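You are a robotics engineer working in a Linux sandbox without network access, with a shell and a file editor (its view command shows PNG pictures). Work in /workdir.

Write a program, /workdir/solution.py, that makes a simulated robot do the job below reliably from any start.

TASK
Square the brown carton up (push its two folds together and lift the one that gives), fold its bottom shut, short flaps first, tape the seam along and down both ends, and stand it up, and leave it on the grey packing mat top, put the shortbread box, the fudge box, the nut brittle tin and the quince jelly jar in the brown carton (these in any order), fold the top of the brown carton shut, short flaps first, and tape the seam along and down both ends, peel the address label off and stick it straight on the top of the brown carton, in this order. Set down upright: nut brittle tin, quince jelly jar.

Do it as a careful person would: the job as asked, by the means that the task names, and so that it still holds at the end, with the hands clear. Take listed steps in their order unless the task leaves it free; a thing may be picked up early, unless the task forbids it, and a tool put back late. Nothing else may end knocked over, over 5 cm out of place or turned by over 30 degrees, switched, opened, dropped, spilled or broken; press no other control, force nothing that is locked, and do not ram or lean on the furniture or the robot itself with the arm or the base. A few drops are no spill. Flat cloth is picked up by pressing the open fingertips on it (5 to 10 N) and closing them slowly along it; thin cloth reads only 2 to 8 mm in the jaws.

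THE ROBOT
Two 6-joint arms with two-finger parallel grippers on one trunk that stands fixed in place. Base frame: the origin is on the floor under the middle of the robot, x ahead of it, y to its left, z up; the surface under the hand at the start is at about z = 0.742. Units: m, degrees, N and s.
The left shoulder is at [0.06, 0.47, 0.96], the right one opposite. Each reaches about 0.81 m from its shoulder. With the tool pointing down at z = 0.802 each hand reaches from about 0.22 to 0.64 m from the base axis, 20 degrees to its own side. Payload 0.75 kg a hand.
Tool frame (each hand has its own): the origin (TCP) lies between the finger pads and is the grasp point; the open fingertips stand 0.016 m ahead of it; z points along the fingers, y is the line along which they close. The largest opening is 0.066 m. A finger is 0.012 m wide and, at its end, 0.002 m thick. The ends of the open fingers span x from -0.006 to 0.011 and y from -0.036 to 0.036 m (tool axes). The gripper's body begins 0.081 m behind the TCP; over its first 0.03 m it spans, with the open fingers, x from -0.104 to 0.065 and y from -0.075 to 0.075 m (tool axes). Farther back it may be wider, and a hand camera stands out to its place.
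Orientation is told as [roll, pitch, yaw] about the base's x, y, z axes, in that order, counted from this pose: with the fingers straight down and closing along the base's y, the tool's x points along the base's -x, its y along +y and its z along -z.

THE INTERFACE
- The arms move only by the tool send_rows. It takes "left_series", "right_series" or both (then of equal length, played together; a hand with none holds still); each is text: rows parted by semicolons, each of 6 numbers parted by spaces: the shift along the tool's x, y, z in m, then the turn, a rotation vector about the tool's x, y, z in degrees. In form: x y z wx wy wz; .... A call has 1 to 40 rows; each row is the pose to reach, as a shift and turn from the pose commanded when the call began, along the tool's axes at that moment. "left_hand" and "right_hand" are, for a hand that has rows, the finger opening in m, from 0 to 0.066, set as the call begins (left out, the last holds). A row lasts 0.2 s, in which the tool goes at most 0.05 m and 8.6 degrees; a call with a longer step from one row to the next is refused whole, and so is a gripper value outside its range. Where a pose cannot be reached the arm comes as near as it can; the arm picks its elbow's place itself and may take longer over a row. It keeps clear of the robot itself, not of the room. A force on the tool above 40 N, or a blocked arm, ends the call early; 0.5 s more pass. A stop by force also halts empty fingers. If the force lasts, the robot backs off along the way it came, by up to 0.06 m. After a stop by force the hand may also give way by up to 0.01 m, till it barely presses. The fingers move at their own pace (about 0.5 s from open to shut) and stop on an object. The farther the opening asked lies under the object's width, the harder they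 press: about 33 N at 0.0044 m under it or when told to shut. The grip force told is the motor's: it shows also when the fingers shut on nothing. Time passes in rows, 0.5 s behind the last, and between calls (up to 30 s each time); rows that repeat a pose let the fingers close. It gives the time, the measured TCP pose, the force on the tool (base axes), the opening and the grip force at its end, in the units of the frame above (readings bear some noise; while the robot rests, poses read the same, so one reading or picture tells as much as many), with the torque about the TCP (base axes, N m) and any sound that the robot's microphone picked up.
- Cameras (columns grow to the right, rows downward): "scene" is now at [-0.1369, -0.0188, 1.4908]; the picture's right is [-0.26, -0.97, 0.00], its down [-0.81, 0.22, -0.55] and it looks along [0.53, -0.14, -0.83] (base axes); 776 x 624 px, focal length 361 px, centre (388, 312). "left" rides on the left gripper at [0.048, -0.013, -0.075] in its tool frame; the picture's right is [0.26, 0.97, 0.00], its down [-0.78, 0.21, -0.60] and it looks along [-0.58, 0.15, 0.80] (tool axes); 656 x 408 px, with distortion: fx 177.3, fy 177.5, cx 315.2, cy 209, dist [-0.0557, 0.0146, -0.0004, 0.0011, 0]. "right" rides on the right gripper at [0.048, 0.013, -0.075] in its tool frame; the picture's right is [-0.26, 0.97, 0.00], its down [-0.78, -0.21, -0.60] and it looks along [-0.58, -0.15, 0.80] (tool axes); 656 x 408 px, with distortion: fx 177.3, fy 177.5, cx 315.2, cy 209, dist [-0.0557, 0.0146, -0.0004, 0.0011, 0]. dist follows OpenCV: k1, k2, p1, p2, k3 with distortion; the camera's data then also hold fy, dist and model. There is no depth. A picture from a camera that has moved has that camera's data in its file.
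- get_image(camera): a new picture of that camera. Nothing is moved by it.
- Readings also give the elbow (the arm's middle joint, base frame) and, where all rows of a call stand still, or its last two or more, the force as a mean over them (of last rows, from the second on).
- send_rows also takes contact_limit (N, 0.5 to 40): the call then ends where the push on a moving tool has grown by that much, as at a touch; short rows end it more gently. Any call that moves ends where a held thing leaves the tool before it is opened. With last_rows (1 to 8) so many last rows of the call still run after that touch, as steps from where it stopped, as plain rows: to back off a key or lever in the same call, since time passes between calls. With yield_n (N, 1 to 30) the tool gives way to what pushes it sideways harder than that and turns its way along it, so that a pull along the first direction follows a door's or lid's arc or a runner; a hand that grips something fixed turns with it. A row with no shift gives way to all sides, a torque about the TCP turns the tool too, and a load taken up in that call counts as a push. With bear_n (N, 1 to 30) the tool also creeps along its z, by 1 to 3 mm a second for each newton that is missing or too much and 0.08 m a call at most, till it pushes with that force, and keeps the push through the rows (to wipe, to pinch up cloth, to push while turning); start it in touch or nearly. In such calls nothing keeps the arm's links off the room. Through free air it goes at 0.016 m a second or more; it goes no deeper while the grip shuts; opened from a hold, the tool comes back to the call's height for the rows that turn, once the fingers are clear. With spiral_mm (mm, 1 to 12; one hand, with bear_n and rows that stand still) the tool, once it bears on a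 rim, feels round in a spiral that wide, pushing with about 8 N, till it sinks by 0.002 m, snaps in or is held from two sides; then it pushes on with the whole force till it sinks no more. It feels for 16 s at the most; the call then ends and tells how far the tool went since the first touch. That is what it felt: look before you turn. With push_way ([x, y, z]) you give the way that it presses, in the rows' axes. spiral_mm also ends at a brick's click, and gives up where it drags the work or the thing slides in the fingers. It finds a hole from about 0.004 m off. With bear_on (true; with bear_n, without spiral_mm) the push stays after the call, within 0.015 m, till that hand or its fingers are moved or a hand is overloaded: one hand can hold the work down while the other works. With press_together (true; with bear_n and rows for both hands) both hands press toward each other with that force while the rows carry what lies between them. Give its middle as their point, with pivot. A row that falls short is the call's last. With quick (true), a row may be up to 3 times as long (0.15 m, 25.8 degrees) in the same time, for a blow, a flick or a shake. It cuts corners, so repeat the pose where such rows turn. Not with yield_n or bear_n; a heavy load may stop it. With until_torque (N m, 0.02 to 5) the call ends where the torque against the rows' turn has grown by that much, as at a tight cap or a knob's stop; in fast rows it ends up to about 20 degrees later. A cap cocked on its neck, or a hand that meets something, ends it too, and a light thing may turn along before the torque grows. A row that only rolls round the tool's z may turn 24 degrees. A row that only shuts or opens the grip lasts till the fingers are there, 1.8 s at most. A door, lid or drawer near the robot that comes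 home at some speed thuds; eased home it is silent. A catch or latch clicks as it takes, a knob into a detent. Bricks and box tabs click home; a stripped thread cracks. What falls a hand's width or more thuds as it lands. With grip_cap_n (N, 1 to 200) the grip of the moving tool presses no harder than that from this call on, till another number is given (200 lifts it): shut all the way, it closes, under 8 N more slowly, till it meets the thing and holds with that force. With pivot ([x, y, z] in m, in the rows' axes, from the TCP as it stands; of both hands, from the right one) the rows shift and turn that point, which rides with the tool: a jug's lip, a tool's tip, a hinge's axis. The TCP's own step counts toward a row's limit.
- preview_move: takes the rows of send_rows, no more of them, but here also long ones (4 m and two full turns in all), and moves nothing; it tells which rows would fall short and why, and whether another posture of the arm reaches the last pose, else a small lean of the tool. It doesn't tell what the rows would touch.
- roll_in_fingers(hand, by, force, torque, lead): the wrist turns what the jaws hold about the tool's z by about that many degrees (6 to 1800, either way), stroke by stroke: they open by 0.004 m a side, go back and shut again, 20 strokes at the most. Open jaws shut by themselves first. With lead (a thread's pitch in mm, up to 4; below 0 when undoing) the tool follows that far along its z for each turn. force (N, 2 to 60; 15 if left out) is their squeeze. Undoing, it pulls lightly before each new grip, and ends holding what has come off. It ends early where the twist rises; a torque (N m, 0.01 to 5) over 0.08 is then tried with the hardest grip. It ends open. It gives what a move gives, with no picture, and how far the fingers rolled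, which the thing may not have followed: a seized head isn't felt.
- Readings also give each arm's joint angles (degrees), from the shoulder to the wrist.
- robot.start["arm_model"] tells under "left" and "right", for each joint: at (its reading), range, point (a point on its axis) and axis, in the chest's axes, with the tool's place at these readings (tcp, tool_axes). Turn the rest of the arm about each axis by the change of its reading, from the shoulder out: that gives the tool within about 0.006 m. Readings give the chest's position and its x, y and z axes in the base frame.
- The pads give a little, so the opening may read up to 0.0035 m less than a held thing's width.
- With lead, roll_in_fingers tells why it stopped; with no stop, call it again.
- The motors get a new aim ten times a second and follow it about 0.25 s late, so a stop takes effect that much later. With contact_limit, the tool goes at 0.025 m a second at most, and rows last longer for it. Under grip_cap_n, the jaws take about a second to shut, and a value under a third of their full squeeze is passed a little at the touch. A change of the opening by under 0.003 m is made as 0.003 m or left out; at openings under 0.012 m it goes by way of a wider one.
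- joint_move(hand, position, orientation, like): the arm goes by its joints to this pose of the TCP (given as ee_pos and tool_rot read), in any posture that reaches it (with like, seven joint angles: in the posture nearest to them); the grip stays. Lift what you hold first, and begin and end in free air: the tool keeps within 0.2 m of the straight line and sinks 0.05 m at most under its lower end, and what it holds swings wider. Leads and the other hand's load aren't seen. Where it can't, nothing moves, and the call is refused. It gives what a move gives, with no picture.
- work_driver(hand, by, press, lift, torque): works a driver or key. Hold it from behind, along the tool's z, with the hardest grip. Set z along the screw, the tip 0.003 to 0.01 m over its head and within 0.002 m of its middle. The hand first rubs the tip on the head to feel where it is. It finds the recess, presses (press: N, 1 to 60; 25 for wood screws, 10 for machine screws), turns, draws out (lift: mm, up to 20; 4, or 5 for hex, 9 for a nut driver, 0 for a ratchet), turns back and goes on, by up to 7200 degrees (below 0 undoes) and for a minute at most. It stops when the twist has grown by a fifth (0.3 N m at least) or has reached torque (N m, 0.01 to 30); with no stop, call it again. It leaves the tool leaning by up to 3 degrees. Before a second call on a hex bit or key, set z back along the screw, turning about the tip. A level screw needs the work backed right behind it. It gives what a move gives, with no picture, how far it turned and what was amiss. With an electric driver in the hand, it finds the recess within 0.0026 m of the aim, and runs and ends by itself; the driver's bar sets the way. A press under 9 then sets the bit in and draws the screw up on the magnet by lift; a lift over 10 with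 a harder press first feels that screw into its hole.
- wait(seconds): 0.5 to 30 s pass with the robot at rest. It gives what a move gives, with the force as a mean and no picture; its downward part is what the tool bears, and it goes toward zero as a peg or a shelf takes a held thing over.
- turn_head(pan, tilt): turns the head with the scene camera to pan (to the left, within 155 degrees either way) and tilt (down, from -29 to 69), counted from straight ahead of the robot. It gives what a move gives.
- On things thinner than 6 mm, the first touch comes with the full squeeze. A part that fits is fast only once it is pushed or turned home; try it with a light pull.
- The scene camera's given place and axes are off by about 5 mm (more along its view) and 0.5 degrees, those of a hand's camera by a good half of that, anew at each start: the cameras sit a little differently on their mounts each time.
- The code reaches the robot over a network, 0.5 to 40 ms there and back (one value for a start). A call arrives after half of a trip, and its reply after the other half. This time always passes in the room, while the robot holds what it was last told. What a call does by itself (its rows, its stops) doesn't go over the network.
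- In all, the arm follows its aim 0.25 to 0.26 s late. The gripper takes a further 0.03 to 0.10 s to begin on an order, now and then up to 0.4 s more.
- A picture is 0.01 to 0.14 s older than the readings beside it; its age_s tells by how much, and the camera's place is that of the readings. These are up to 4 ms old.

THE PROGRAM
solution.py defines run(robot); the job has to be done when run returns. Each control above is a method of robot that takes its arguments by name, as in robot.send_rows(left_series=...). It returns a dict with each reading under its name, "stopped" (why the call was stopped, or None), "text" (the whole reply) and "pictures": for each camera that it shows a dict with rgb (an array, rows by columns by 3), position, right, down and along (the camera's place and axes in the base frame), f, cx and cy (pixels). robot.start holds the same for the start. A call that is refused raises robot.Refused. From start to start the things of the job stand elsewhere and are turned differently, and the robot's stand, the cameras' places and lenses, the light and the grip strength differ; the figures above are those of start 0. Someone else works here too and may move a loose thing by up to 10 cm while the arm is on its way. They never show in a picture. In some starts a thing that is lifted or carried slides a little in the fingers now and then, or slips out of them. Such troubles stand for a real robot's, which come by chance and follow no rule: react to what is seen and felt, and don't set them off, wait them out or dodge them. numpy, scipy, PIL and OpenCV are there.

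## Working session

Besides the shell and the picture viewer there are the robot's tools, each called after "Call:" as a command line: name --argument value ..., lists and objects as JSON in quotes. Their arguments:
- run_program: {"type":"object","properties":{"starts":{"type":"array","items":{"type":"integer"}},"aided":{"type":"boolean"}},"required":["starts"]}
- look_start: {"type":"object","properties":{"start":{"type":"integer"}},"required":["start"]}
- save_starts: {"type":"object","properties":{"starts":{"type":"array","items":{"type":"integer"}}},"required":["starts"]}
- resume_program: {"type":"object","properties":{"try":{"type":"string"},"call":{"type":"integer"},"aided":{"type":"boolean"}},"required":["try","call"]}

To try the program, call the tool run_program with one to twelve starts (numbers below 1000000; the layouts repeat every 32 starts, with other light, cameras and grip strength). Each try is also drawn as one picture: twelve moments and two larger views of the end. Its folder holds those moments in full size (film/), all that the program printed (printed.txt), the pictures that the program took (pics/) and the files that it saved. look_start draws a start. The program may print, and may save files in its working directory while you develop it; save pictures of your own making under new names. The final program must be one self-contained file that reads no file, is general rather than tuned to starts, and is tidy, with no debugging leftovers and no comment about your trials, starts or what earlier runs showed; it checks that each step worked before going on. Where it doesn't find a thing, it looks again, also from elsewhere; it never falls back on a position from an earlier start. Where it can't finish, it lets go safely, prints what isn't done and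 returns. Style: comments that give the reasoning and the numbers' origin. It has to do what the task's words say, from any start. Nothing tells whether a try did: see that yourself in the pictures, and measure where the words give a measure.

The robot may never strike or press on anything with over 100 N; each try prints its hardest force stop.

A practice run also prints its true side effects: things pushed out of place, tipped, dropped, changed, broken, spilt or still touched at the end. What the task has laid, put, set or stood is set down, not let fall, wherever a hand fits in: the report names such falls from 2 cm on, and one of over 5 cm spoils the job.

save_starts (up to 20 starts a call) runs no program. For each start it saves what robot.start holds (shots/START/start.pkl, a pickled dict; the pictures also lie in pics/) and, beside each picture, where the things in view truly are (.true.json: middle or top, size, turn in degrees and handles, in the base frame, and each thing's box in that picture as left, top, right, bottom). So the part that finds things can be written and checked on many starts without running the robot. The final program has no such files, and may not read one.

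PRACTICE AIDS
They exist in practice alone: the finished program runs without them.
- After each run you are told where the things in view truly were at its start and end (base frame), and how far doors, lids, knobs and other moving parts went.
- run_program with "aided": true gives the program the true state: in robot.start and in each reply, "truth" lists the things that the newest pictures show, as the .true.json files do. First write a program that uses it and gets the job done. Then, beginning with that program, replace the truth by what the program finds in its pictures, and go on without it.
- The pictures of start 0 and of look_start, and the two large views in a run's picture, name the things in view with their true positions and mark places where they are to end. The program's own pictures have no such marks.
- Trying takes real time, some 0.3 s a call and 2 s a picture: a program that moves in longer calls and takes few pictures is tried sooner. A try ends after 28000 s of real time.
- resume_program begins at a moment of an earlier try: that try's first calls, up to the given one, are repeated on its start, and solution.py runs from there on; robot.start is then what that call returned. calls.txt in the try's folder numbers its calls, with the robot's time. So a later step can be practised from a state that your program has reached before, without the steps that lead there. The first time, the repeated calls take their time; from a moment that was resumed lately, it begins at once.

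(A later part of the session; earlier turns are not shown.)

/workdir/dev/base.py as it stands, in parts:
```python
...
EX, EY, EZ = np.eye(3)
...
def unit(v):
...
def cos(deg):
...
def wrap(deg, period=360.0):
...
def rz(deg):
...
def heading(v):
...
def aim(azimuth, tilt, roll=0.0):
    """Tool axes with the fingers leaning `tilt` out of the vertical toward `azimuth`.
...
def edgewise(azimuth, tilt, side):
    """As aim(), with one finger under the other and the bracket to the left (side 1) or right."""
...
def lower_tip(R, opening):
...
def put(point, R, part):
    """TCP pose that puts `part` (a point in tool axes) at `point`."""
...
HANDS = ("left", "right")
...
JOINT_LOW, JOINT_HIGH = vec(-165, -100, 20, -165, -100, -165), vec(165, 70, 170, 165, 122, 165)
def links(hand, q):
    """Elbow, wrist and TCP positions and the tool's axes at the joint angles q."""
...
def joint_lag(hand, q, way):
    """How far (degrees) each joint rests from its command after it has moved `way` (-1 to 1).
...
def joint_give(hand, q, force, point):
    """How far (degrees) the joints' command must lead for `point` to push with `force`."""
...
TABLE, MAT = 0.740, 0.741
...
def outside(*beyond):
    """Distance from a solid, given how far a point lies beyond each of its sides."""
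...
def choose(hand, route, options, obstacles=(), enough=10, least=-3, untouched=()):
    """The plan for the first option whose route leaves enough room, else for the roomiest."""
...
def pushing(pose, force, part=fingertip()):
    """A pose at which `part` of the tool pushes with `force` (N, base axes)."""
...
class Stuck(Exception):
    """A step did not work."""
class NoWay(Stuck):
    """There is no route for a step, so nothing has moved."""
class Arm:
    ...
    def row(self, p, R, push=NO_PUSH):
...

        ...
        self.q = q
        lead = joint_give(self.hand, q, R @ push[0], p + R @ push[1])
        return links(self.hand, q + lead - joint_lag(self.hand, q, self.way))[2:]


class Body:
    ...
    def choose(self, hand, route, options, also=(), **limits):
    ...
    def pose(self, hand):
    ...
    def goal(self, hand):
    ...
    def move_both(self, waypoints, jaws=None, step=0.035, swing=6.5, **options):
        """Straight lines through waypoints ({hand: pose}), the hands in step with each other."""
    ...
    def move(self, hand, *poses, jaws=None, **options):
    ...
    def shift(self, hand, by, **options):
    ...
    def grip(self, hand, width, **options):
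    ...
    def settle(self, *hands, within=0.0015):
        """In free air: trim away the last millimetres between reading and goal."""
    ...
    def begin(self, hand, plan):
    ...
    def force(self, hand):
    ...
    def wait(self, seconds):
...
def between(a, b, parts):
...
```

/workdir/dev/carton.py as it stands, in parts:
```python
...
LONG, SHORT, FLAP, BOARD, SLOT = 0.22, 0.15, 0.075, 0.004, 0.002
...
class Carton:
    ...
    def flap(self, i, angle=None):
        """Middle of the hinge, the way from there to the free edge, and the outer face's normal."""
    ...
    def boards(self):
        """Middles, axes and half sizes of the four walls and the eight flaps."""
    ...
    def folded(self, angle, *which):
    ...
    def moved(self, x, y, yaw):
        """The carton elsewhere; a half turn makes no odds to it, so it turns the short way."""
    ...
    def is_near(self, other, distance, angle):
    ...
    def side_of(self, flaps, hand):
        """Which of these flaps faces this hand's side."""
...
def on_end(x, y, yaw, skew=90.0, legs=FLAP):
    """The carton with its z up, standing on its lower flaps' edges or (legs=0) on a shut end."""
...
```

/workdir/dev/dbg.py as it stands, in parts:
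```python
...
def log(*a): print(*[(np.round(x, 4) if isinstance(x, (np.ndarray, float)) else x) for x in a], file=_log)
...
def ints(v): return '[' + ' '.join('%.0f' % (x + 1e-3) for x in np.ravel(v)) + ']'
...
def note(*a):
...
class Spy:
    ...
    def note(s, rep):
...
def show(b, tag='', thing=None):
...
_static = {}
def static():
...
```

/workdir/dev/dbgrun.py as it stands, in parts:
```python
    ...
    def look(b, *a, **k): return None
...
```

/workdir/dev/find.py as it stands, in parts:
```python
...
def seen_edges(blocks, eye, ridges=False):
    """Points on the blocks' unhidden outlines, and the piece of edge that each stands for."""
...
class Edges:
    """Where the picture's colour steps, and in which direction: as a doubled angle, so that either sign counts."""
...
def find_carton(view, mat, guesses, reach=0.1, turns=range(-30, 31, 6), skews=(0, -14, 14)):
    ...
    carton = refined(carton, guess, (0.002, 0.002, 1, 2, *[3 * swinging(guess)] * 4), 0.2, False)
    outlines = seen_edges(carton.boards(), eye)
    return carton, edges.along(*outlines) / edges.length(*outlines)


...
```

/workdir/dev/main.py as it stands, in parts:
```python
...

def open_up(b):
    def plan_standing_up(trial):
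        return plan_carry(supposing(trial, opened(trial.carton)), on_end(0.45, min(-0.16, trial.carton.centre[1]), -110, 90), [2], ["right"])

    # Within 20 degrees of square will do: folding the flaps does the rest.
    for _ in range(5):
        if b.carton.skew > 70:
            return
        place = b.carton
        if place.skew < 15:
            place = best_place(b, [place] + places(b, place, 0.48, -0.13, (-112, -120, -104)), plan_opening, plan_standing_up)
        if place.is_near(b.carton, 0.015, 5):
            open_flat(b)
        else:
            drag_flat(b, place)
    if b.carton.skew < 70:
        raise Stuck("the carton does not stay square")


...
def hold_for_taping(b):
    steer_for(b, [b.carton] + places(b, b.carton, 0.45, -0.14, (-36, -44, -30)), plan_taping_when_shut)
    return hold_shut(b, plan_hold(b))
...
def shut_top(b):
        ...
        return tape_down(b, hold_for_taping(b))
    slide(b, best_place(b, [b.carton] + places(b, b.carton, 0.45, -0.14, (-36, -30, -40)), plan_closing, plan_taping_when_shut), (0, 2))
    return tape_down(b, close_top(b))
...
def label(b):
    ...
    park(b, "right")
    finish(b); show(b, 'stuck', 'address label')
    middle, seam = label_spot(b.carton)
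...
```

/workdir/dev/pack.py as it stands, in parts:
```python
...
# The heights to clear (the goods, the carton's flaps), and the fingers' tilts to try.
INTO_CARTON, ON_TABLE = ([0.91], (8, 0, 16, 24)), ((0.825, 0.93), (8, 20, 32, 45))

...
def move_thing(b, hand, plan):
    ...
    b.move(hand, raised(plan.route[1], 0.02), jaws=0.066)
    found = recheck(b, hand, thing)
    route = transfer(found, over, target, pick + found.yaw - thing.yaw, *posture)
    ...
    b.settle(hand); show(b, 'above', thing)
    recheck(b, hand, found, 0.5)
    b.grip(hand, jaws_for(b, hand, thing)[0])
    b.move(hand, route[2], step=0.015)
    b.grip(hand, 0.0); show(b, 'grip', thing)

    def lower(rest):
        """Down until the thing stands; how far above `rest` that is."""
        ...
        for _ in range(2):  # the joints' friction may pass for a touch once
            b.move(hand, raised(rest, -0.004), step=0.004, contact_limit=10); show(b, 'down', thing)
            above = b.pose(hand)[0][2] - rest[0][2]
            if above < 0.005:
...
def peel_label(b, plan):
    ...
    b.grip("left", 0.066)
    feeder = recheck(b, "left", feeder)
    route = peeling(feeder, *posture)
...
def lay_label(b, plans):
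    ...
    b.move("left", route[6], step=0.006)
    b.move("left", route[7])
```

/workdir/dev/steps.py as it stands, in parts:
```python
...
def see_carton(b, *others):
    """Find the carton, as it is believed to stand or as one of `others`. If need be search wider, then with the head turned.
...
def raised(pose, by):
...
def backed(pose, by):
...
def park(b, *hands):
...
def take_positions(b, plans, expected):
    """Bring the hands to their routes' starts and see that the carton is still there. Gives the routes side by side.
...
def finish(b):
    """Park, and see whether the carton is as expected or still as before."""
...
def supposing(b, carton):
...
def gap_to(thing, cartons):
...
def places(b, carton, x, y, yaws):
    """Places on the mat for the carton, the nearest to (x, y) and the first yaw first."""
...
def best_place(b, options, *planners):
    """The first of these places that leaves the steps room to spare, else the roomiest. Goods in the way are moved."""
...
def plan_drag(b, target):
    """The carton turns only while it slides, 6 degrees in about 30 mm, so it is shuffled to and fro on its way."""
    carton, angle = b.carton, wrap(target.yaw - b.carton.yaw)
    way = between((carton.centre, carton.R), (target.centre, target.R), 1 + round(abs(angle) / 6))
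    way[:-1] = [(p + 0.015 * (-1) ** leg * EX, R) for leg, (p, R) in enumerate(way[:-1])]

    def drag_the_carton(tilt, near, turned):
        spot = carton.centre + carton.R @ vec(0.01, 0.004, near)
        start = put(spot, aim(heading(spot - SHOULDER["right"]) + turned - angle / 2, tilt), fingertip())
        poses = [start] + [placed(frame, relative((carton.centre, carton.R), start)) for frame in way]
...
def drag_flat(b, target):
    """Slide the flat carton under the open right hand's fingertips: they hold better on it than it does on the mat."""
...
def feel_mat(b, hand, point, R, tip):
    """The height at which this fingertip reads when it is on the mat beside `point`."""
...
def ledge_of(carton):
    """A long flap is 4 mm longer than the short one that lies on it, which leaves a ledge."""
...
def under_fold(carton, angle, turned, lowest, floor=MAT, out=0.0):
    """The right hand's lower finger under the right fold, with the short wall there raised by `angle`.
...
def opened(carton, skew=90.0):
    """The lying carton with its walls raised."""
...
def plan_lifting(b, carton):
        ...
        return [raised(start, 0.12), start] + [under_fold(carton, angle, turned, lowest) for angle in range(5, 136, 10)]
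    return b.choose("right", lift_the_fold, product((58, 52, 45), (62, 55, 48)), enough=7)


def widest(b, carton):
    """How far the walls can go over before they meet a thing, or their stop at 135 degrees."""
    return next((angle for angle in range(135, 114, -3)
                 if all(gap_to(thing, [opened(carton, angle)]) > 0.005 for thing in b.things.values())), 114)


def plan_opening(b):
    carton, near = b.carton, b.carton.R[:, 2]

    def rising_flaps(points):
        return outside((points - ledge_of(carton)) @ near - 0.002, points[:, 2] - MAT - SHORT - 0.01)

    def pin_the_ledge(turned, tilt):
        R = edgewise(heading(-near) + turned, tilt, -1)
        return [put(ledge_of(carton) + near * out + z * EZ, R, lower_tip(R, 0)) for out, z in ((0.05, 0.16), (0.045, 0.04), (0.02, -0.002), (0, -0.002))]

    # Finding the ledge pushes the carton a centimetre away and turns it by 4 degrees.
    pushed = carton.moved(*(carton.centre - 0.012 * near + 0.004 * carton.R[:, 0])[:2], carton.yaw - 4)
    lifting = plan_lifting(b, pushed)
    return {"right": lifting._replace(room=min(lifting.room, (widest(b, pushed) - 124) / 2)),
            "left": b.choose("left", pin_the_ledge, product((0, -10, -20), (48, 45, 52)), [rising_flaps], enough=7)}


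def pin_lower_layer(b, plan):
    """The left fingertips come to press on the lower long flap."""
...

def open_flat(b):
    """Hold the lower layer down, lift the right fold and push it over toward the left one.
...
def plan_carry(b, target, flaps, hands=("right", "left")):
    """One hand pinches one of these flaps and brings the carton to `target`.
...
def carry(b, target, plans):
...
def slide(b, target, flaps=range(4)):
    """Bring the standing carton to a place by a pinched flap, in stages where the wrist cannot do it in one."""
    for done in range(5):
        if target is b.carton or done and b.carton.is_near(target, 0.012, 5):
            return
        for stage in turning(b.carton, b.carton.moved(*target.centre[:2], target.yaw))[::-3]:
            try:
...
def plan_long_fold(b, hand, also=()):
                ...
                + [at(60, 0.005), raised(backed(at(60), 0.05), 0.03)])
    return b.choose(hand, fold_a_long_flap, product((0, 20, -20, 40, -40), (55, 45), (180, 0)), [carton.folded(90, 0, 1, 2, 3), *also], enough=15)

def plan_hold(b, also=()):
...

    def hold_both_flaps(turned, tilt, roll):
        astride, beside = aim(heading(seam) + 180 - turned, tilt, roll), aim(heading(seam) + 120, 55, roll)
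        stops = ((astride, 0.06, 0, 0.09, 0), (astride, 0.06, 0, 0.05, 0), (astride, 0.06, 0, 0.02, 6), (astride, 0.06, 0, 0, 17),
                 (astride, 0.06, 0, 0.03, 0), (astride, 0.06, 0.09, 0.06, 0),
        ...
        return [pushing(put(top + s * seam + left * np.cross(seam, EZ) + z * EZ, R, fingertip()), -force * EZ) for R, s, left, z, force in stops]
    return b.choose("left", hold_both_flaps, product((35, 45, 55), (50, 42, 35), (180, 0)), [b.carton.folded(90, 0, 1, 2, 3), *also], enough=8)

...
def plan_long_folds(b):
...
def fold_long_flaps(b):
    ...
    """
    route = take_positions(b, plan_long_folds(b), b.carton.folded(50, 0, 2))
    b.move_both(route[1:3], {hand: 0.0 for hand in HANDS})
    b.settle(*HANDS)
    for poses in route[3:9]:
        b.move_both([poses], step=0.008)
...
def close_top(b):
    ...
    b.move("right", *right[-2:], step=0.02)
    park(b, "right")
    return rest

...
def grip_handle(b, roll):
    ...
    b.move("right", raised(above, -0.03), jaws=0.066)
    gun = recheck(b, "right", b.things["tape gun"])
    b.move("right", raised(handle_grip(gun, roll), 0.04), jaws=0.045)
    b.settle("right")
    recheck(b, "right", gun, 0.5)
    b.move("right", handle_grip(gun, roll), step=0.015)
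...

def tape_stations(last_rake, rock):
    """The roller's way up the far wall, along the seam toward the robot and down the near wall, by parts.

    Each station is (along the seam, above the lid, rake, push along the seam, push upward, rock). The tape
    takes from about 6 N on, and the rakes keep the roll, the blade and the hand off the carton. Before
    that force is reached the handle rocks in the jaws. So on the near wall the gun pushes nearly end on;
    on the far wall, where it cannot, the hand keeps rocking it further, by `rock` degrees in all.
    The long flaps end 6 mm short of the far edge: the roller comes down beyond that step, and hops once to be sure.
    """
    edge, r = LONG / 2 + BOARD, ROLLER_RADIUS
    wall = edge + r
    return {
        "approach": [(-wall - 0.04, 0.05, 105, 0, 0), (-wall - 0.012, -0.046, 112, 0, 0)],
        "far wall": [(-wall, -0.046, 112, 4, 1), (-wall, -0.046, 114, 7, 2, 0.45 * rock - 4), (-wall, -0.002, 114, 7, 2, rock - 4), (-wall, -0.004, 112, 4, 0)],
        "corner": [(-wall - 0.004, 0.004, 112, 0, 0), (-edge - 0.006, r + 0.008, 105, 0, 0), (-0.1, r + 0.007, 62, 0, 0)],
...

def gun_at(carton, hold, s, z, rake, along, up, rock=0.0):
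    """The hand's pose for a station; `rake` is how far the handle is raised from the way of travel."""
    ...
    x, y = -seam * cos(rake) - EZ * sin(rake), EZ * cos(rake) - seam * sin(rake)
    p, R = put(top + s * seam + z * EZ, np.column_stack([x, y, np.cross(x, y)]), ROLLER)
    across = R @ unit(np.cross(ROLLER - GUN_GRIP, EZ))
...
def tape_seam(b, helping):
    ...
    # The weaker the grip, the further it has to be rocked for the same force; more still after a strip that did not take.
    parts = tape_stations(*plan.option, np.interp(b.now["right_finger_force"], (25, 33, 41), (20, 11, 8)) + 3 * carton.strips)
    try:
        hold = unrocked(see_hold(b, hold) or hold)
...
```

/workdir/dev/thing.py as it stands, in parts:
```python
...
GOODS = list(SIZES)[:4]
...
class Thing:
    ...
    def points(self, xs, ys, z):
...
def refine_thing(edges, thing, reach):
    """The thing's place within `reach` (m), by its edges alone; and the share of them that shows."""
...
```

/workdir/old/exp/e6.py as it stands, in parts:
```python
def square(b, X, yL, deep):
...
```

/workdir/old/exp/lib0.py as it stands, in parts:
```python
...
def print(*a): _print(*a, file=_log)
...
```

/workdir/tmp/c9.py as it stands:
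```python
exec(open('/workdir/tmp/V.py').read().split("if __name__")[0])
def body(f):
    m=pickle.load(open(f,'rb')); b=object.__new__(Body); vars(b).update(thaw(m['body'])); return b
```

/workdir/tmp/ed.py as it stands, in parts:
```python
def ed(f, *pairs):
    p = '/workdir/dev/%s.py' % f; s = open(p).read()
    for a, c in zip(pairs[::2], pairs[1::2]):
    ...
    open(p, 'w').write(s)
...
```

```bash
cd /workdir && cat > tmp/p.py <<'E'
from ed import *
ed('base', '''        lead = joint_give(self.hand, q, R @ push[0], p + R @ push[1])
        return links(self.hand, q + lead - joint_lag(self.hand, q, self.way))[2:]''',
'''        lead = joint_give(self.hand, q, R @ push[0], p + R @ push[1]) - joint_lag(self.hand, q, self.way)
        return links(self.hand, (q + lead).clip(JOINT_LOW + 0.3, JOINT_HIGH - 0.3))[2:]''')

redef('steps', 'recheck', '''
def recheck(b, hand, thing, least):
    """The thing as the hand close to it sees it: someone may have moved it meanwhile.

    It is there if the share `least` of its edges shows. Chance gives about 0.1, so a poorer match will
    do if it lies just where it was expected, or if the head keeps finding the thing there.
    """
    view = look(b, hand)
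    found, shown = refine_thing(Edges(view), thing, 0.009)
    note('recheck', b, view, found, shown)
    if b.mishaps > 1 or np.linalg.norm(found.foot - thing.foot) < 0.003:
        least = min(least, 0.13)
    if shown < least:
        del b.things[thing.name]
        raise Stuck("the %s is not where it was" % thing.name)
    b.things[thing.name] = found
    return found
''')
ed('steps', 'gun = recheck(b, "right", b.things["tape gun"])', 'gun = recheck(b, "right", b.things["tape gun"], 0.15)',
   'recheck(b, "right", gun, 0.5)', 'recheck(b, "right", gun, 0.075)',
'''    """The carton turns only while it slides, 6 degrees in about 30 mm, so it is shuffled to and fro on its way."""
    carton, angle = b.carton, wrap(target.yaw - b.carton.yaw)
    way = between((carton.centre, carton.R), (target.centre, target.R), 1 + round(abs(angle) / 6))
''', '''    """The carton turns only while it slides, 6 degrees in about 30 mm, so it is shuffled to and fro on its way.

    Up to 12 degrees of the hand's turn are lost in the soft wrist and under the fingertips.
    """
    carton, angle = b.carton, wrap(target.yaw - b.carton.yaw)
    angle += np.clip(0.7 * angle, -12, 12)
    way = between((carton.centre, carton.R), (target.centre, rz(angle) @ carton.R), 1 + round(abs(angle) / 7))
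''',
'product((58, 52, 45), (62, 55, 48)), enough=7)', 'product((58, 52, 45), (62, 55, 48)), enough=7)',
'''def widest(b, carton):
    """How far the walls can go over before they meet a thing, or their stop at 135 degrees."""
    return next((angle for angle in range(135, 114, -3)
                 if all(gap_to(thing, [opened(carton, angle)]) > 0.005 for thing in b.things.values())), 114)
''', '''def widest(b, carton, gap):
    """How far the walls can go over before they come within `gap` of a thing, or to their stop at 135 degrees."""
    return next((angle for angle in range(135, 114, -3)
                 if all(gap_to(thing, [opened(carton, angle)]) > gap for thing in b.things.values())), 114)
''')
redef('steps', 'plan_opening', '''
def plan_opening(b):
    carton, near = b.carton, b.carton.R[:, 2]

    def rising_flaps(points):
        return outside((points - ledge_of(carton)) @ near + 0.013, points[:, 2] - MAT - SHORT - 0.01)

    def pin_the_ledge(turned, tilt):
        R = edgewise(heading(-near) + turned, tilt, -1)
        return [put(ledge_of(carton) + near * out + z * EZ, R, lower_tip(R, 0))
                for out, z in ((0.05, 0.16), (0.045, 0.04), (0.02, -0.002), (-0.015, -0.002))]

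    # Finding the ledge pushes the carton 14 mm away, and it may turn either way.
    pushed = [carton.moved(*(carton.centre - 0.014 * near + along * carton.R[:, 0])[:2], carton.yaw + turned) for along, turned in ((0.01, -6), (-0.002, 4))]
    lifting = min((plan_lifting(b, pose) for pose in pushed), key=lambda plan: plan.room)
    return {"right": lifting._replace(room=min(lifting.room, *[(widest(b, pose, 0.005) - 124) / 2 for pose in pushed])),
            "left": b.choose("left", pin_the_ledge, product((0, -10, -20, -28), (48, 45, 52)), [rising_flaps], enough=7)}
''')
redef('steps', 'open_flat', '''
def raise_walls(b):
    """The right hand lifts the right fold and pushes it over toward the left one.

    The creases spring back by 45 degrees, so the walls go that far past square.
    """
    carton = see_carton(b)
    plan = plan_lifting(b, carton)
    if widest(b, carton, 0.003) < 126 and not b.mishaps:
        raise NoWay("the walls have no room to go over")
    p, R = plan.route[1]
    b.begin("right", plan)
    b.grip("right", 0.06)
    floor = feel_mat(b, "right", p + R @ lower_tip(R, 0.06), R, lower_tip(R, 0.06))

    def lift(angles, step, out=0.0):
        b.move("right", *[under_fold(carton, angle, *plan.option[::-1], floor, out) for angle in angles], step=step)

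    lift([0], 0.005, 0.03)
    lift([0], 0.005); show(b, 'under %.4f' % floor)
    lift([5, 10], 0.005); show(b, 'th10')
    lift([20, 30, 40], 0.006); show(b, 'th40')
    b.expected = b.carton = opened(carton, max(40, carton.skew))
    if see_carton(b, carton).is_near(b.expected, 0.025, 10):
        carton = b.carton
        lift(range(50, 111, 10), 0.012); show(b, 'th110')
        for angle in range(114, widest(b, carton, 0.003) + 1, 3):
            lift([angle], 0.012)
            if np.linalg.norm(b.force("right")) > 24:  # short of the stop it takes 6 to 8 N, and friction shows as up to 15
                break
        b.wait(3); show(b, 'held %d of %d' % (angle, widest(b, carton, 0.003)))
        lift(range(110, 59, -10), 0.02); show(b, 'back')
        b.expected = b.carton = opened(carton, angle - 45)
    else:
        lift(range(30, -1, -10), 0.02); show(b, 'back')
        b.expected = opened(carton, 10)
    b.move("right", backed(b.goal("right"), 0.05), raised(backed(b.goal("right"), 0.05), 0.12))


def open_flat(b):
    """The left hand holds the lower layer down while the right one raises the walls."""
    pin = plan_opening(b)["left"]
    pin_lower_layer(b, pin)
    try:
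        raise_walls(b)
    except NoWay as trouble:
        print("The carton has to lie elsewhere: %s." % trouble); log('ELSEWHERE', trouble)
        b.expected = b.carton
    # The fingers leave level and a little open, so that nothing hooks the flaps.
    b.move("left", raised(b.goal("left"), 0.011))
    b.grip("left", 0.016)
    b.shift("left", 0.045 * b.carton.R[:, 2], step=0.01); show(b, 'unpinned')
    b.move("left", pin.route[0])
    finish(b)
''')
ed('steps', '''    for done in range(5):
        if target is b.carton or done and b.carton.is_near(target, 0.012, 5):
            return
''', '''    flaps = (0, 2) if b.mishaps % 2 else flaps
    for near_enough in [(0.005, 2)] + [(0.012, 5)] * 4:
        if b.carton.is_near(target, *near_enough):
            return
''',
'product((0, 20, -20, 40, -40), (55, 45), (180, 0))', 'product((0, 20, -20, 40, -40), (55, 45 if b.packed else 62), (180, 0))',
'''    def hold_both_flaps(turned, tilt, roll):
        astride, beside = aim(heading(seam) + 180 - turned, tilt, roll), aim(heading(seam) + 120, 55, roll)
''', '''    def hold_both_flaps(turned, tilt, roll, later):
        astride, beside = aim(heading(seam) + 180 - turned, tilt, roll), aim(heading(seam) + later[0], later[1], roll)
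''',
'''    return b.choose("left", hold_both_flaps, product((35, 45, 55), (50, 42, 35), (180, 0)), [b.carton.folded(90, 0, 1, 2, 3), *also], enough=8)''',
'''    options = product((35, 28, 40), (50, 56, 42), (180, 0), ((120, 55), (135, 62)))
    return b.choose("left", hold_both_flaps, options, [b.carton.folded(90, 0, 1, 2, 3), *also], enough=8)''',
'''    route = take_positions(b, plan_long_folds(b), b.carton.folded(50, 0, 2))
    b.move_both(route[1:3], {hand: 0.0 for hand in HANDS})
    b.settle(*HANDS)
''', '''    angles = {hand: b.carton.flaps[b.carton.side_of((0, 2), hand)] for hand in HANDS}
    behind, ahead = sorted(HANDS, key=angles.get)
    route = take_positions(b, plan_long_folds(b), b.carton.folded(50, 0, 2))
    b.move_both(route[1:3], {hand: 0.0 for hand in HANDS})
    b.settle(*HANDS)
    if angles[ahead] > angles[behind] + 20:
        # A flap that is folded already gives no counterforce. It is shut first, and then serves to hold the carton by.
        b.move(ahead, *[poses[ahead] for poses in route[3:-2]], step=0.008)
        for poses in route[3:-2]:
            _, R, (force, _) = poses[behind]
            poses[ahead] = pushing(route[-3][ahead], R @ force * (-1, -1, 0) - 16 * EZ)
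''',
'def tape_stations(last_rake, rock):', 'def tape_stations(last_rake, rock, drift=0.0):',
'''    Each station is (along the seam, above the lid, rake, push along the seam, push upward, rock). The tape''',
'''    Each station is (along the seam, above the lid, rake, push along the seam, push upward, rock, aside). The tape''',
'''by `rock` degrees in all.
''', '''by `rock` degrees in all.
    That lets the roller sink and swing to the left, so it is aimed higher and by `drift` to the right.
''',
'''    wall = edge + r
''', '''    wall, peak = edge + r, 0.0007 * rock - 0.008
''',
'(-wall - 0.012, -0.046, 112, 0, 0)]', '(-wall - 0.012, -0.04, 112, 0, 0)]',
'''[(-wall, -0.046, 112, 4, 1), (-wall, -0.046, 114, 7, 2, 0.45 * rock - 4), (-wall, -0.002, 114, 7, 2, rock - 4), (-wall, -0.004, 112, 4, 0)],''',
'''[(-wall, -0.04, 112, 4, 1, 0, 0.3 * drift), (-wall, -0.04, 114, 7, 2, 0.45 * rock - 4, 0.6 * drift),
                     (-wall, peak, 114, 7, 2, rock - 4, drift), (-wall, peak - 0.002, 112, 4, 0, 0, drift)],''',
'along, up, rock=0.0):', 'along, up, rock=0.0, aside=0.0):',
'put(top + s * seam + z * EZ, np.column_stack', 'put(top + s * seam + z * EZ + aside * np.cross(EZ, seam), np.column_stack',
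'''    parts = tape_stations(*plan.option, np.interp(b.now["right_finger_force"], (25, 33, 41), (20, 11, 8)) + 3 * carton.strips)
''', '''    rock = np.interp(b.now["right_finger_force"], (25, 33, 41), (20, 11, 8)) + 3 * carton.strips
    parts = tape_stations(*plan.option, rock, 0.0009 * rock + 0.005 * bool(b.packed))
''')
ed('pack', '((0.825, 0.93), (8, 20, 32, 45))', '((0.845, 0.93), (8, 20, 32, 45))',
   'found = recheck(b, hand, thing)', 'found = recheck(b, hand, thing, 0.27)', 'recheck(b, hand, found, 0.5)', 'recheck(b, hand, found, 0.135)',
   'recheck(b, "left", feeder)', 'recheck(b, "left", feeder, 0.2)',
'''    b.grip(hand, 0.0); show(b, 'grip', thing)
''', '''    b.grip(hand, 0.0); show(b, 'grip', thing)
    high = b.pose(hand)[0][2] - route[2][0][2]  # the fingers hold it this much higher than planned
''',
'raised(rest, -0.004), step=0.004', 'raised(rest, min(high, 0) - 0.004), step=0.004',
'above = b.pose(hand)[0][2] - rest[0][2]', 'above = b.pose(hand)[0][2] - rest[0][2] - high',
'''    b.move("left", route[7])
''', '''    b.move("left", route[7])
    park(b, "left")
''')
ed('main', '''    park(b, "right")
    finish(b); show''', '''    finish(b); show''',
'places(b, b.carton, 0.45, -0.14, (-36, -30, -40))', 'places(b, b.carton, 0.44, -0.13, (-36, -30, -40))',
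'places(b, b.carton, 0.45, -0.14, (-36, -44, -30))', 'places(b, b.carton, 0.44, -0.13, (-36, -44, -30))')
redef('main', 'open_up', '''
def open_up(b):
    def plan_standing_up(trial):
        return plan_carry(supposing(trial, opened(trial.carton)), on_end(0.45, min(-0.16, trial.carton.centre[1]), -110, 90), [2], ["right"])

    # Within 15 degrees of square will do: folding the flaps does the rest.
    for moves in range(7):
        if b.carton.skew > (75 if moves < 5 else 68):
            return
        place = best_place(b, [b.carton] + places(b, b.carton, 0.48, -0.13, (-112, -120, -104)), plan_opening, plan_standing_up)
        if b.carton.is_near(place, *((0.006, 2.5) if moves < 2 else (0.015, 5))):
            open_flat(b)
        elif b.carton.skew < 15:
            drag_flat(b, place)
        else:
            carry(b, place, plan_carry(b, place, [2]))
    raise Stuck("the carton does not stay square")
''')
ed('find', '''    outlines = seen_edges(carton.boards(), eye)
    return carton, edges''', '''    for i in np.flatnonzero(guess.flaps[:4] < -30):
        # Seen face on, a spread flap looks the same at two angles.
        if all(abs(pose.flap(i)[2] @ unit(eye - pose.flap(i)[0])) > cos(30) for pose in (guess, carton)):
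            carton = carton.folded(guess.flaps[i], i)
    outlines = seen_edges(carton.boards(), eye)
    return carton, edges''')
E
cd tmp && python3 p.py && cd .. && ./mk && time ./fk
```

```text
0: fake 0 ok: calls 515 time 877  | mv 7 carry 6 drag 1 low:  
1: fake 1 ok: calls 544 time 921  | mv 9 carry 6 drag 1 low: tape_the_seam:0  
2: fake 2 ok: calls 525 time 891  | mv 8 carry 6 drag 1 low:  
3: fake 3 ok: calls 529 time 894  | mv 8 carry 6 drag 1 low:  
4: fake 4 ok: calls 515 time 875  | mv 7 carry 6 drag 1 low:  
5: fake 5 ok: calls 494 time 847  | mv 6 carry 6 drag 1 low:  
6: fake 6 ok: calls 527 time 892  | mv 8 carry 6 drag 1 low:  
7: fake 7 ok: calls 526 time 895  | mv 8 carry 6 drag 1 low:  
8: fake 8 ok: calls 507 time 864  | mv 7 carry 6 drag 1 low:  
9: fake 9 ok: calls 528 time 892  | mv 8 carry 6 drag 1 low:  
10: fake 10 ok: calls 498 time 853  | mv 7 carry 6 drag 1 low:  
11: fake 11 ok: calls 490 time 844  | mv 6 carry 6 drag 1 low:  
12: fake 12 ok: calls 528 time 896  | mv 8 carry 6 drag 1 low:  
13: fake 13 ok: calls 494 time 846  | mv 6 carry 6 drag 1 low:  
14: fake 14 ok: calls 526 time 894  | mv 8 carry 6 drag 1 low:  
15: The carton has to lie elsewhere: the walls have no room to go over. Could not square the carton up: the carton does not stay square. fake 15 ok: calls 625 time 996  | mv 6 carry 7 drag 1 low: pin_the_ledge:-1 pin_the_ledge:-1 pin_the_ledge:-1 pin_the_ledge:-1 pin_the_ledge:-1 pin_the_ledge:-1 pin_the_ledge:-1  
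16: fake 16 ok: calls 532 time 901  | mv 8 carry 6 drag 1 low: tape_the_seam:0  
17: fake 17 ok: calls 527 time 892  | mv 8 carry 6 drag 1 low:  
18: fake 18 ok: calls 509 time 868  | mv 8 carry 6 drag 1 low: tape_the_seam:0  
19: fake 19 ok: calls 528 time 895  | mv 8 carry 6 drag 1 low:  
20: fake 20 ok: calls 512 time 870  | mv 7 carry 6 drag 1 low:  
21: fake 21 ok: calls 506 time 861  | mv 7 carry 6 drag 1 low:  
22: fake 22 ok: calls 526 time 897  | mv 8 carry 6 drag 1 low:  
23: fake 23 ok: calls 526 time 893  | mv 8 carry 6 drag 1 low: tape_the_seam:0  
24: fake 24 ok: calls 499 time 853  | mv 7 carry 6 drag 1 low:  
25: fake 25 ok: calls 526 time 892  | mv 8 carry 6 drag 1 low:  
26: fake 26 ok: calls 528 time 893  | mv 9 carry 6 drag 1 low:  
27: fake 27 ok: calls 526 time 897  | mv 8 carry 6 drag 1 low:  
28: fake 28 ok: calls 529 time 893  | mv 8 carry 6 drag 1 low:  
29: fake 29 ok: calls 521 time 888  | mv 9 carry 6 drag 1 low:  
30: fake 30 ok: calls 495 time 853  | mv 7 carry 6 drag 1 low:  
31: fake 31 ok: calls 529 time 898  | mv 8 carry 6 drag 1 low: tape_the_seam:0  
real	3m58.789s
user	7m48.548s
sys	0m1.648s
```

```bash
cd /workdir && head -40 tmp/fake/15/log.txt | cut -c1-170; cat tmp/c11.py; for n in 10 24 29 30; do grep -m3 -E 'PLACE|pin_the' tmp/fake/$n/log.txt | cut -c1-140; done; python3 - <<'E'
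exec(open('/workdir/tmp/c9.py').read())
for n in (15,10,24,29,30):
    os.environ['FAKE']=str(n); _static.clear(); S=static()
    print(n, 'mat', S['grey packing mat top']['top'][:2], 'gun', S.get('red tape gun',{}).get('centre'), S.get('red tape gun',{}).get('yaw'))
E
```

```text
c[475 -266 748] yaw-57 zt90 sk2 f[0 0 0 0 0 0 0 0]
=== MARK 1 make room call 3 t 4 real 0
=== MARK 2 square the carton up call 4 t 5 real 0
PLACE room -1 nr 93 c[480 -280 748] yaw-104 zt90 sk2 f[0 0 0 0 0 0 0 0]
PLACE room -1 nr 93 c[480 -280 748] yaw-104 zt90 sk2 f[0 0 0 0 0 0 0 0]
r drag_the_carton room 21 [15, 0, 0] [21 19 100 11 49 -39] 
PLACE room -1 nr 0 c[480 -280 748] yaw-104 zt90 sk2 f[0 0 0 0 0 0 0 0]
PLACE room -1 nr 0 c[480 -280 748] yaw-104 zt90 sk2 f[0 0 0 0 0 0 0 0]
r lift_the_fold room 16 [58, 62] [-29 3 144 86 53 130] 
r lift_the_fold room 12 [58, 48] [-25 6 140 92 49 132] 
l pin_the_ledge room -1 [-28, 52] [75 45 62 -48 35 -26] <- q2 at 5/6
-0.1 -0.1 -0.1 -0.0 0.0 0.1 0.0 0.0 0.0 mat 0.743 ledge 0.0001
r lift_the_fold room 11 [58, 62] [-28 6 140 81 57 131] 
ELSEWHERE the walls have no room to go over
PLACE room -1 nr 0 c[480 -280 748] yaw-104 zt90 sk2 f[0 0 0 0 0 0 0 0]
PLACE room -1 nr 0 c[480 -280 748] yaw-104 zt90 sk2 f[0 0 0 0 0 0 0 0]
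r lift_the_fold room 16 [58, 62] [-29 3 144 86 53 130] 
r lift_the_fold room 12 [58, 48] [-25 6 140 92 49 132] 
l pin_the_ledge room -1 [-28, 52] [75 45 62 -48 35 -26] <- q2 at 5/6
-0.1 -0.1 -0.1 -0.0 0.0 0.1 0.0 0.0 0.0 mat 0.743 ledge 0.0001
r lift_the_fold room 11 [58, 62] [-28 6 140 81 57 131] 
ELSEWHERE the walls have no room to go over
PLACE room -1 nr 0 c[480 -280 748] yaw-104 zt90 sk2 f[0 0 0 0 0 0 0 0]
PLACE room -1 nr 0 c[480 -280 748] yaw-104 zt90 sk2 f[0 0 0 0 0 0 0 0]
r lift_the_fold room 16 [58, 62] [-29 3 144 86 53 130] 
r lift_the_fold room 12 [58, 48] [-25 6 140 92 49 132] 
l pin_the_ledge room -1 [-28, 52] [75 45 62 -48 35 -26] <- q2 at 5/6
-0.1 -0.1 -0.1 -0.0 0.0 0.1 0.0 0.0 0.0 mat 0.743 ledge 0.0001
r lift_the_fold room 11 [58, 62] [-28 6 140 81 57 131] 
ELSEWHERE the walls have no room to go over
PLACE room -1 nr 0 c[480 -280 748] yaw-104 zt90 sk2 f[0 0 0 0 0 0 0 0]
PLACE room -1 nr 0 c[480 -280 748] yaw-104 zt90 sk2 f[0 0 0 0 0 0 0 0]
r lift_the_fold room 16 [58, 62] [-29 3 144 86 53 130] 
r lift_the_fold room 12 [58, 48] [-25 6 140 92 49 132] 
l pin_the_ledge room -1 [-28, 52] [75 45 62 -48 35 -26] <- q2 at 5/6
-0.1 -0.1 -0.1 -0.0 0.0 0.1 0.0 0.0 0.0 mat 0.743 ledge 0.0001
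r lift_the_fold room 11 [58, 62] [-28 6 140 81 57 131] 
ELSEWHERE the walls have no room to go over
PLACE room -1 nr 0 c[480 -280 748] yaw-104 zt90 sk2 f[0 0 0 0 0 0 0 0]
PLACE room -1 nr 0 c[480 -280 748] yaw-104 zt90 sk2 f[0 0 0 0 0 0 0 0]
exec(open('/workdir/tmp/c9.py').read())
note=lambda *a: None
b=body('runs/079_start15/mark_2.pkl'); b.things={}; b.mat=vec(0.51,-0.26,0)
def pin(carton, at):
    near=carton.R[:,2]; ledge=carton.corner(0) + carton.R @ vec(at, 0, HINGE[0] + FLAP)
    def rising_flaps(points):
        return outside((ledge - points) @ -near - 0.002, points[:, 2] - MAT - SHORT - 0.01)
    def pin_the_ledge(turned, tilt):
        R = edgewise(heading(-near) + turned, tilt, -1)
        return [put(ledge + near * out + z * EZ, R, lower_tip(R, 0)) for out, z in ((0.05, 0.1), (0.02, -0.002), (-0.01, -0.002))][:2]+[put(ledge-0.002*EZ,R,lower_tip(R,0))]
    try: p=b.choose("left", pin_the_ledge, product((0, -10,-20), (45, 48, 52)), [rising_flaps], enough=20,least=-20); return '%3.0f(%d,%d)'%(p.room,*p.option)
    except NoWay: return '     x     '
for at in (0.11,0.085):
  for yaw in (-120,-110,-100,-90):
    for x in (0.44,0.48,0.52):
        o=[]
        for y in (-0.19,-0.22,-0.25,-0.28,-0.31):
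            c=lying(x,y,yaw,2)
            try: l=plan_lifting(b,c.moved(*(c.centre - 0.012 * c.R[:,2] + 0.004 * c.R[:, 0])[:2], c.yaw - 4)).room if at>0.1 else 0
            except NoWay: l=-9
            o.append('%-11s %3.0f'%(pin(c,at),l))
        print(at,yaw,x,' | '.join(o))
PLACE room -0 nr 94 c[460 -280 748] yaw-112 zt90 sk2 f[0 0 0 0 0 0 0 0]
PLACE room 4 nr 94 c[460 -280 748] yaw-112 zt90 sk2 f[0 0 0 0 0 0 0 0]
PLACE room 4 nr 94 c[460 -280 748] yaw-112 zt90 sk2 f[0 0 0 0 0 0 0 0]
PLACE room 3 nr 91 c[480 -280 748] yaw-112 zt90 sk2 f[0 0 0 0 0 0 0 0]
PLACE room 3 nr 0 c[480 -280 748] yaw-112 zt90 sk2 f[0 0 0 0 0 0 0 0]
l pin_the_ledge room 3 [-28, 52] [70 40 72 -43 24 -37] 
PLACE room 6 nr 71 c[480 -250 748] yaw-112 zt90 sk2 f[0 0 0 0 0 0 0 0]
PLACE room 6 nr 0 c[480 -250 748] yaw-112 zt90 sk2 f[0 0 0 0 0 0 0 0]
l pin_the_ledge room 7 [-20, 48] [71 37 75 -44 31 -31] 
PLACE room -1 nr 93 c[480 -280 748] yaw-104 zt90 sk2 f[0 0 0 0 0 0 0 0]
PLACE room 2 nr 76 c[460 -250 748] yaw-112 zt90 sk2 f[0 0 0 0 0 0 0 0]
PLACE room 2 nr 76 c[460 -250 748] yaw-112 zt90 sk2 f[0 0 0 0 0 0 0 0]
15 mat [0.46, -0.26] gun None None
10 mat [0.41, -0.26] gun None None
24 mat [0.46, -0.26] gun None None
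29 mat [0.46, -0.26] gun None None
30 mat [0.46, -0.26] gun [0.479, -0.563, 0.769] 5.0
```

```bash
cd /workdir && ./lg 15 '=== MARK 2' 24 150; cat > tmp/e2.py <<'E'
exec(open('/workdir/tmp/c9.py').read())
PLANNING[0]=1
b=body('/workdir/tmp/fake/15/mark_2.pkl')
print({k:(ints(1000*t.foot[:2]),round(t.yaw)) for k,t in b.things.items()})
b.things={k:t for k,t in b.things.items() if k not in GOODS}
for yaw in (-128,-120,-112,-104,-96):
  for x in (.42,.44,.46,.48,.5):
    o=[]
    for y in (-.22,-.25,-.265,-.28,-.31):
        c=b.carton.moved(x,y,yaw); near=c.R[:,2]
        pushed = [c.moved(*(c.centre - 0.014 * near + along * c.R[:, 0])[:2], c.yaw + turned) for along, turned in ((0.01, -6), (-0.002, 4))]
        try: P=plan_opening(supposing(b,c)); l=P['left'].room
        except NoWay: l=-9
        try: r=min(plan_lifting(b,p).room for p in pushed)
        except NoWay: r=-9
        o.append('p%3.0f l%3.0f w%d/%d/%d'%(l,r,widest(b,c,.003),*[widest(b,p,.005) for p in pushed]))
    print(yaw,x,' | '.join(o))
E
python3 tmp/e2.py
```

```text
== runs/081_start15
=== MARK 2 square the carton up call 61 t 81 real 136
PLACE room 4 nr 94 c[460 -280 745] yaw-112 zt90 sk0 f[0 0 0 0 0 0 0 0]
r drag_the_carton room 19 [15, 0, 0] [22 19 101 10 48 -37] 
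#63 SEE c[471 -266 745] yaw-57 zt90 sk0 f[0 0 0 0 0 0 0 0] shown .31 err[3 -1 -3 0 -2] f[0 0 0 0]
#69 dragged c[471 -272 748] yaw-99 zt90 sk2 f[0 0 0 0 0 0 0 0] | r e[6 4 9] F[8 3 6] w66
#72 SEE c[463 -274 746] yaw-100 zt90 sk1 f[0 0 0 0 0 0 0 0] shown .28 err[4 -1 -1 -0 -1] f[-0 0 0 0]
--- sub 2 call 73 t 105 real 173
PLACE room 4 nr 94 c[460 -280 746] yaw-112 zt90 sk1 f[0 0 0 0 0 0 0 0]
r drag_the_carton room 18 [15, 0, 0] [24 14 107 3 44 -8] 
#75 SEE c[463 -274 746] yaw-100 zt90 sk1 f[0 0 0 0 0 0 0 0] shown .27 err[4 -1 -1 0 -1] f[-0 0 0 0]
#78 dragged c[461 -277 748] yaw-110 zt90 sk2 f[0 0 0 0 0 0 0 0] | r e[-0 3 7] F[-11 -4 21] w66
#81 SEE c[459 -277 746] yaw-111 zt90 sk1 f[0 0 0 0 0 0 0 0] shown .27 err[4 -2 -1 -0 -1] f[-0 0 0 0]
--- sub 2 call 82 t 120 real 197
PLACE room 4 nr 0 c[459 -277 746] yaw-111 zt90 sk1 f[0 0 0 0 0 0 0 0]
r lift_the_fold room 9 [58, 62] [-28 -5 155 93 51 126] 
l pin_the_ledge room 4 [-20, 45] [74 43 62 143 -41 145] 
#84 SEE c[458 -276 747] yaw-111 zt90 sk2 f[0 0 0 0 0 0 0 0] shown .22 err[3 -1 -1 -0 -0] f[-0 0 0 0]
-.4 -1.4 -.1 .5 -.8 -.1 1.0 .1 -.3 mat .7382 ledge .0029
#101 pin c[471 -283 748] yaw-117 zt90 sk2 f[-0 0 0 0 0 0 0 0] | l e[-1 -0 3] F[-4 11 16] w0
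#102 SEE c[468 -283 746] yaw-117 zt90 sk1 f[0 0 0 0 0 0 0 0] shown .26 err[3 -2 -1 0 -1] f[0 0 0 -0]
r lift_the_fold room 13 [52, 62] [-22 -11 156 90 41 137] 
#109 under .7426 c[473 -282 749] yaw-117 zt90 sk3 f[-0 0 0 0 0 0 0 0] | l e[-0 -0 3] F[-2 6 14] w0 r e[6 -10 2] F[-4 -6 -2] w60
#110 th10 c[475 -281 757] yaw-117 zt90 sk9 f[-0 0 0 0 0 0 0 0] | l e[0 0 3] F[-4 7 14] w0 r e[7 -11 1] F[2 -6 -6] w60
#111 th20 c[476 -278 770] yaw-116 zt91 sk19 f[1 0 0 0 0 0 0 0] | l e[1 0 3] F[-3 7 14] w0 r e[6 -11 1] F[-0 -6 -6] w60
{'nut brittle tin': ('[419 1]', -136), 'quince jelly jar': ('[478 104]', -84), 'fudge box': ('[309 -8]', 87), 'shortbread box': ('[363 82]', -4), 'label feeder': ('[588 31]', -4), 'tape gun': ('[516 -558]', 5)}
-128 0.42 p -9 l -9 w114/114/114 | p -9 l -9 w123/123/123 | p -9 l -9 w129/129/129 | p -9 l -9 w135/132/135 | p -9 l -9 w135/135/135
-128 0.44 p -9 l -9 w114/114/114 | p -9 l -9 w117/114/117 | p -9 l -9 w123/120/123 | p -9 l -9 w129/132/129 | p -9 l -9 w135/135/135
-128 0.46 p 13 l -2 w114/114/114 | p -9 l -9 w114/114/114 | p -9 l -9 w117/120/117 | p -9 l -9 w123/132/126 | p -9 l -9 w135/135/135
-128 0.48 p 11 l  6 w114/114/114 | p  7 l  4 w114/114/114 | p  5 l  2 w114/120/114 | p  3 l  1 w117/132/120 | p -9 l  2 w135/135/135
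-128 0.5 p 10 l  8 w114/114/114 | p  6 l  7 w114/114/114 | p  3 l  6 w114/120/114 | p  0 l  5 w120/132/117 | p -9 l  6 w135/135/132
-120 0.42 p -9 l -9 w114/114/114 | p -9 l -9 w126/126/126 | p -9 l -9 w132/132/132 | p -9 l -9 w135/135/135 | p -9 l -9 w135/135/135
-120 0.44 p 11 l -2 w114/114/114 | p -9 l -9 w120/120/120 | p -9 l -9 w129/126/126 | p  6 l -1 w132/132/132 | p  1 l  5 w135/135/135
-120 0.46 p 11 l  3 w114/114/114 | p  9 l  3 w114/114/114 | p  8 l  3 w123/123/123 | p  5 l  4 w129/129/129 | p -0 l  8 w135/135/135
-120 0.48 p 10 l  7 w114/114/114 | p  7 l  7 w114/114/114 | p  6 l  7 w117/114/117 | p  3 l  8 w123/126/126 | p -9 l 10 w135/135/135
-120 0.5 p  8 l 11 w114/114/114 | p  6 l 11 w114/114/114 | p  4 l 11 w114/114/114 | p  1 l 12 w120/126/120 | p -9 l  9 w132/135/132
-112 0.42 p -9 l -1 w114/114/114 | p -9 l  2 w126/129/123 | p -9 l  2 w132/135/129 | p -9 l  5 w135/135/135 | p -9 l  8 w135/135/135
-112 0.44 p -0 l  6 w114/114/114 | p -0 l  8 w123/126/120 | p -0 l 10 w129/132/129 | p -0 l 11 w135/135/135 | p -9 l  7 w135/135/135
-112 0.46 p  7 l 10 w114/114/114 | p  6 l 11 w117/120/117 | p  6 l 12 w126/126/126 | p  4 l 13 w132/132/132 | p -3 l  8 w135/135/135
-112 0.48 p 10 l 11 w114/114/114 | p  7 l 12 w114/114/114 | p  6 l 12 w123/123/123 | p  3 l 12 w129/129/129 | p -9 l  8 w135/135/135
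-112 0.5 p  8 l 15 w114/114/114 | p  7 l 16 w114/114/114 | p  4 l 17 w117/117/117 | p  1 l 17 w126/123/126 | p -9 l  8 w135/135/135
-104 0.42 p -9 l 12 w114/114/114 | p -9 l 14 w123/129/120 | p -9 l  8 w132/135/129 | p -9 l  8 w135/135/135 | p -9 l  2 w135/135/135
-104 0.44 p -9 l  8 w114/114/114 | p -9 l  8 w123/126/117 | p -9 l  8 w129/132/126 | p -9 l  8 w135/135/132 | p -9 l  0 w135/135/135
-104 0.46 p -0 l 16 w114/114/114 | p -0 l 17 w120/123/117 | p -0 l 13 w126/129/126 | p -1 l  8 w132/135/132 | p -9 l -2 w135/135/135
-104 0.48 p  9 l 17 w114/114/114 | p  6 l 17 w117/117/114 | p  3 l 11 w123/126/123 | p -1 l 12 w132/132/129 | p -9 l -9 w135/135/135
-104 0.5 p  8 l 17 w114/114/114 | p  5 l 10 w114/114/114 | p  1 l  8 w123/123/120 | p -9 l 11 w129/129/129 | p -9 l -9 w135/135/135
-96 0.42 p -9 l 16 w114/114/114 | p -9 l 14 w135/126/114 | p -9 l  7 w126/132/123 | p -9 l  8 w135/135/129 | p -9 l -9 w135/135/135
-96 0.44 p -9 l 17 w114/114/114 | p -9 l 12 w135/123/114 | p -9 l 15 w126/132/120 | p -9 l  8 w132/135/129 | p -9 l -9 w135/135/135
-96 0.46 p -9 l 17 w114/114/114 | p -9 l  8 w117/123/114 | p -9 l  9 w126/129/120 | p -9 l  8 w132/135/129 | p -9 l -9 w135/135/135
-96 0.48 p  2 l 11 w120/114/114 | p -0 l 11 w132/120/114 | p -9 l 11 w123/126/120 | p -9 l  8 w132/132/126 | p -9 l -9 w135/135/135
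-96 0.5 p  6 l 10 w114/114/114 | p -1 l  7 w114/117/114 | p -9 l  4 w123/126/120 | p -9 l -2 w129/132/126 | p -9 l -9 w135/135/135
```

```bash
cd /workdir && cat > tmp/p.py <<'E'
from ed import *
ed('steps', 'def raise_walls(b):', 'def raise_walls(b, least):', 'if widest(b, carton, 0.003) < 126 and not b.mishaps:', 'if widest(b, carton, 0.003) < least:',
   'The creases spring back by 45 degrees, so the walls go that far past square.', 'The creases spring back by 45 degrees, so the walls go that far past square, and to `least` if they go at all.',
   'def open_flat(b):', 'def open_flat(b, least):', '        raise_walls(b)\n', '        raise_walls(b, least)\n')
ed('main', '            open_flat(b)\n', '            open_flat(b, 123 if moves < 3 else 0)\n', '(75 if moves < 5 else 68)', '(74 if moves < 5 else 66)')
E
cd tmp && python3 p.py && cd .. && cat dev/see.py | sed -n 215,292p; grep -n "show(\|log(\|note(\|snap(\|FAKE" dev/see.py dev/thing.py dev/find.py dev/carton.py
```

```text
CAMERA_AT = {"left": vec(0.048, -0.013, -0.075), "right": vec(0.048, 0.013, -0.075)}
CAMERA_ALONG = {"left": vec(-0.58, 0.15, 0.80), "right": vec(-0.58, -0.15, 0.80)}


def in_view(hand, pose, point):
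    """Whether a point is well inside the hand camera's picture, and beyond the fingers."""
    way = unit(pose[1].T @ (point - pose[0]) - CAMERA_AT[hand])
    return way @ CAMERA_ALONG[hand] > cos(38) and way[0] > -0.45


HEAD = {"pan": -5, "tilt": 50}
PARK = {"left": (vec(0.28, 0.40, 1.08), aim(-15, 10)), "right": (vec(0.28, -0.48, 1.08), aim(0, 10))}


def look(b, camera="scene", pan=None):
    """A new view, its pose corrected and the robot marked in it. With `pan` the head looks aside for it."""
    if pan is not None:
        b.robot.turn_head(**{**HEAD, "pan": pan})
    view = View(b.picture(camera))
    if pan is not None:
        b.robot.turn_head(**HEAD)
    view.pose = nudged(view.told if camera == "scene" else b.arm[camera].truly(view.told, b.joints(camera)), b.mount[camera])
    for hand in HANDS:
        solids = arm_solids(hand, b.pose(hand), b.joints(hand), b.opening(hand))
        view.hide(solids[:2] if hand == camera else solids, 3)
    return view


def sighting_poses(hand, mat, count):
    """Postures as unlike each other as can be, high over the table, from which the hand sees the mat."""
    def surroundings(points):
        return np.minimum(points[:, 2] - 0.88, mat[0] + 0.2 - points[:, 0])

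    found = []
    for x, y, turned, tilt, roll in product((0.28, 0.46), (-0.15, 0.05, 0.25), (-60, -20, 20, 60), (10, 35, 65), range(-160, 200, 40)):
        p = vec(x, mat[1] + y, 0.98)
        R = aim(heading(p - SHOULDER[hand]) + turned, tilt, roll)
        if in_view(hand, (p, R), vec(*mat[:2], MAT)):
            q = rate_route(hand, [(p, R)], [surroundings], least=10)[1]
            found += [] if q is None else [q]
    found, chosen = np.array(found), [0]
    while len(chosen) < count:
        chosen.append(cdist(np.exp(1j * np.radians(found)).view(float) * np.repeat((3, 3, 3, 1, 1.5, 1), 2),
                            np.exp(1j * np.radians(found[chosen])).view(float) * np.repeat((3, 3, 3, 1, 1.5, 1), 2)).min(axis=1).argmax())
    return list(found[chosen])


def calibrate(b):
    """Find the mat, then learn from its edges how far off the cameras and the joints' readings are."""
    b.robot.turn_head(**HEAD)
    park(b, *HANDS)
    for pan in (None, -20, 10):
        scene = look(b, pan=pan)
        mat = find_mat(scene)
        if traced := register(scene, mat_edges(*mat)):
            break
    else:
        raise Stuck("the packing mat is not to be seen")
    shots = []
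    for hand in HANDS:
        postures = sighting_poses(hand, mat, 18)
        # The carton hides much of the mat, so some pictures are of no use; seven good ones are plenty.
        while postures and sum(shot[0] == hand for shot in shots) < 7:
            q = postures.pop(np.argmin([np.abs(q - b.arm[hand].q).max() for q in postures[:max(1, len(postures) - 10)]]))
            if b.by_joints(hand, q):
                b.wait(0.5)
                view = look(b, hand)
                trace = register(view, mat_edges(*mat))
                shots += [(hand, b.joints(hand), view, trace)] if trace else []
                note('shot', hand, q.round(), trace and len(trace[0]))
        park(b, hand)
    b.mat, b.mount["scene"], errors, kept = adjust(mat, (scene, traced), shots)
    note('calibration', (mat, scene, traced, shots), b.mat, b.mount['scene'], errors, kept)
    for hand in HANDS:
        if sum(shot[0] == hand for shot in kept) < 4:
            raise Stuck("the %s hand's camera does not make out the mat" % hand)
        b.arm[hand].error, b.mount[hand] = errors[hand][:9], errors[hand][9:]
    b.take_over(HANDS)
dev/see.py:132:    smooth = np.log(blur(view.rgb, sigma) + 8)
dev/see.py:209:        note("adjust", np.round(errors, 2))
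dev/see.py:284:                note('shot', hand, q.round(), trace and len(trace[0]))
dev/see.py:287:    note('calibration', (mat, scene, traced, shots), b.mat, b.mount['scene'], errors, kept)
dev/find.py:31:        r, g, b = np.moveaxis(np.log(blur(view.rgb, 0.6) + 20), 2, 0)
dev/find.py:129:    logs = np.log(blur(view.rgb, 0.8) + 8)
dev/find.py:144:    logs, across = np.log(blur(view.rgb, 0.7) + 8), np.cross(carton.lid()[1], EZ)
```

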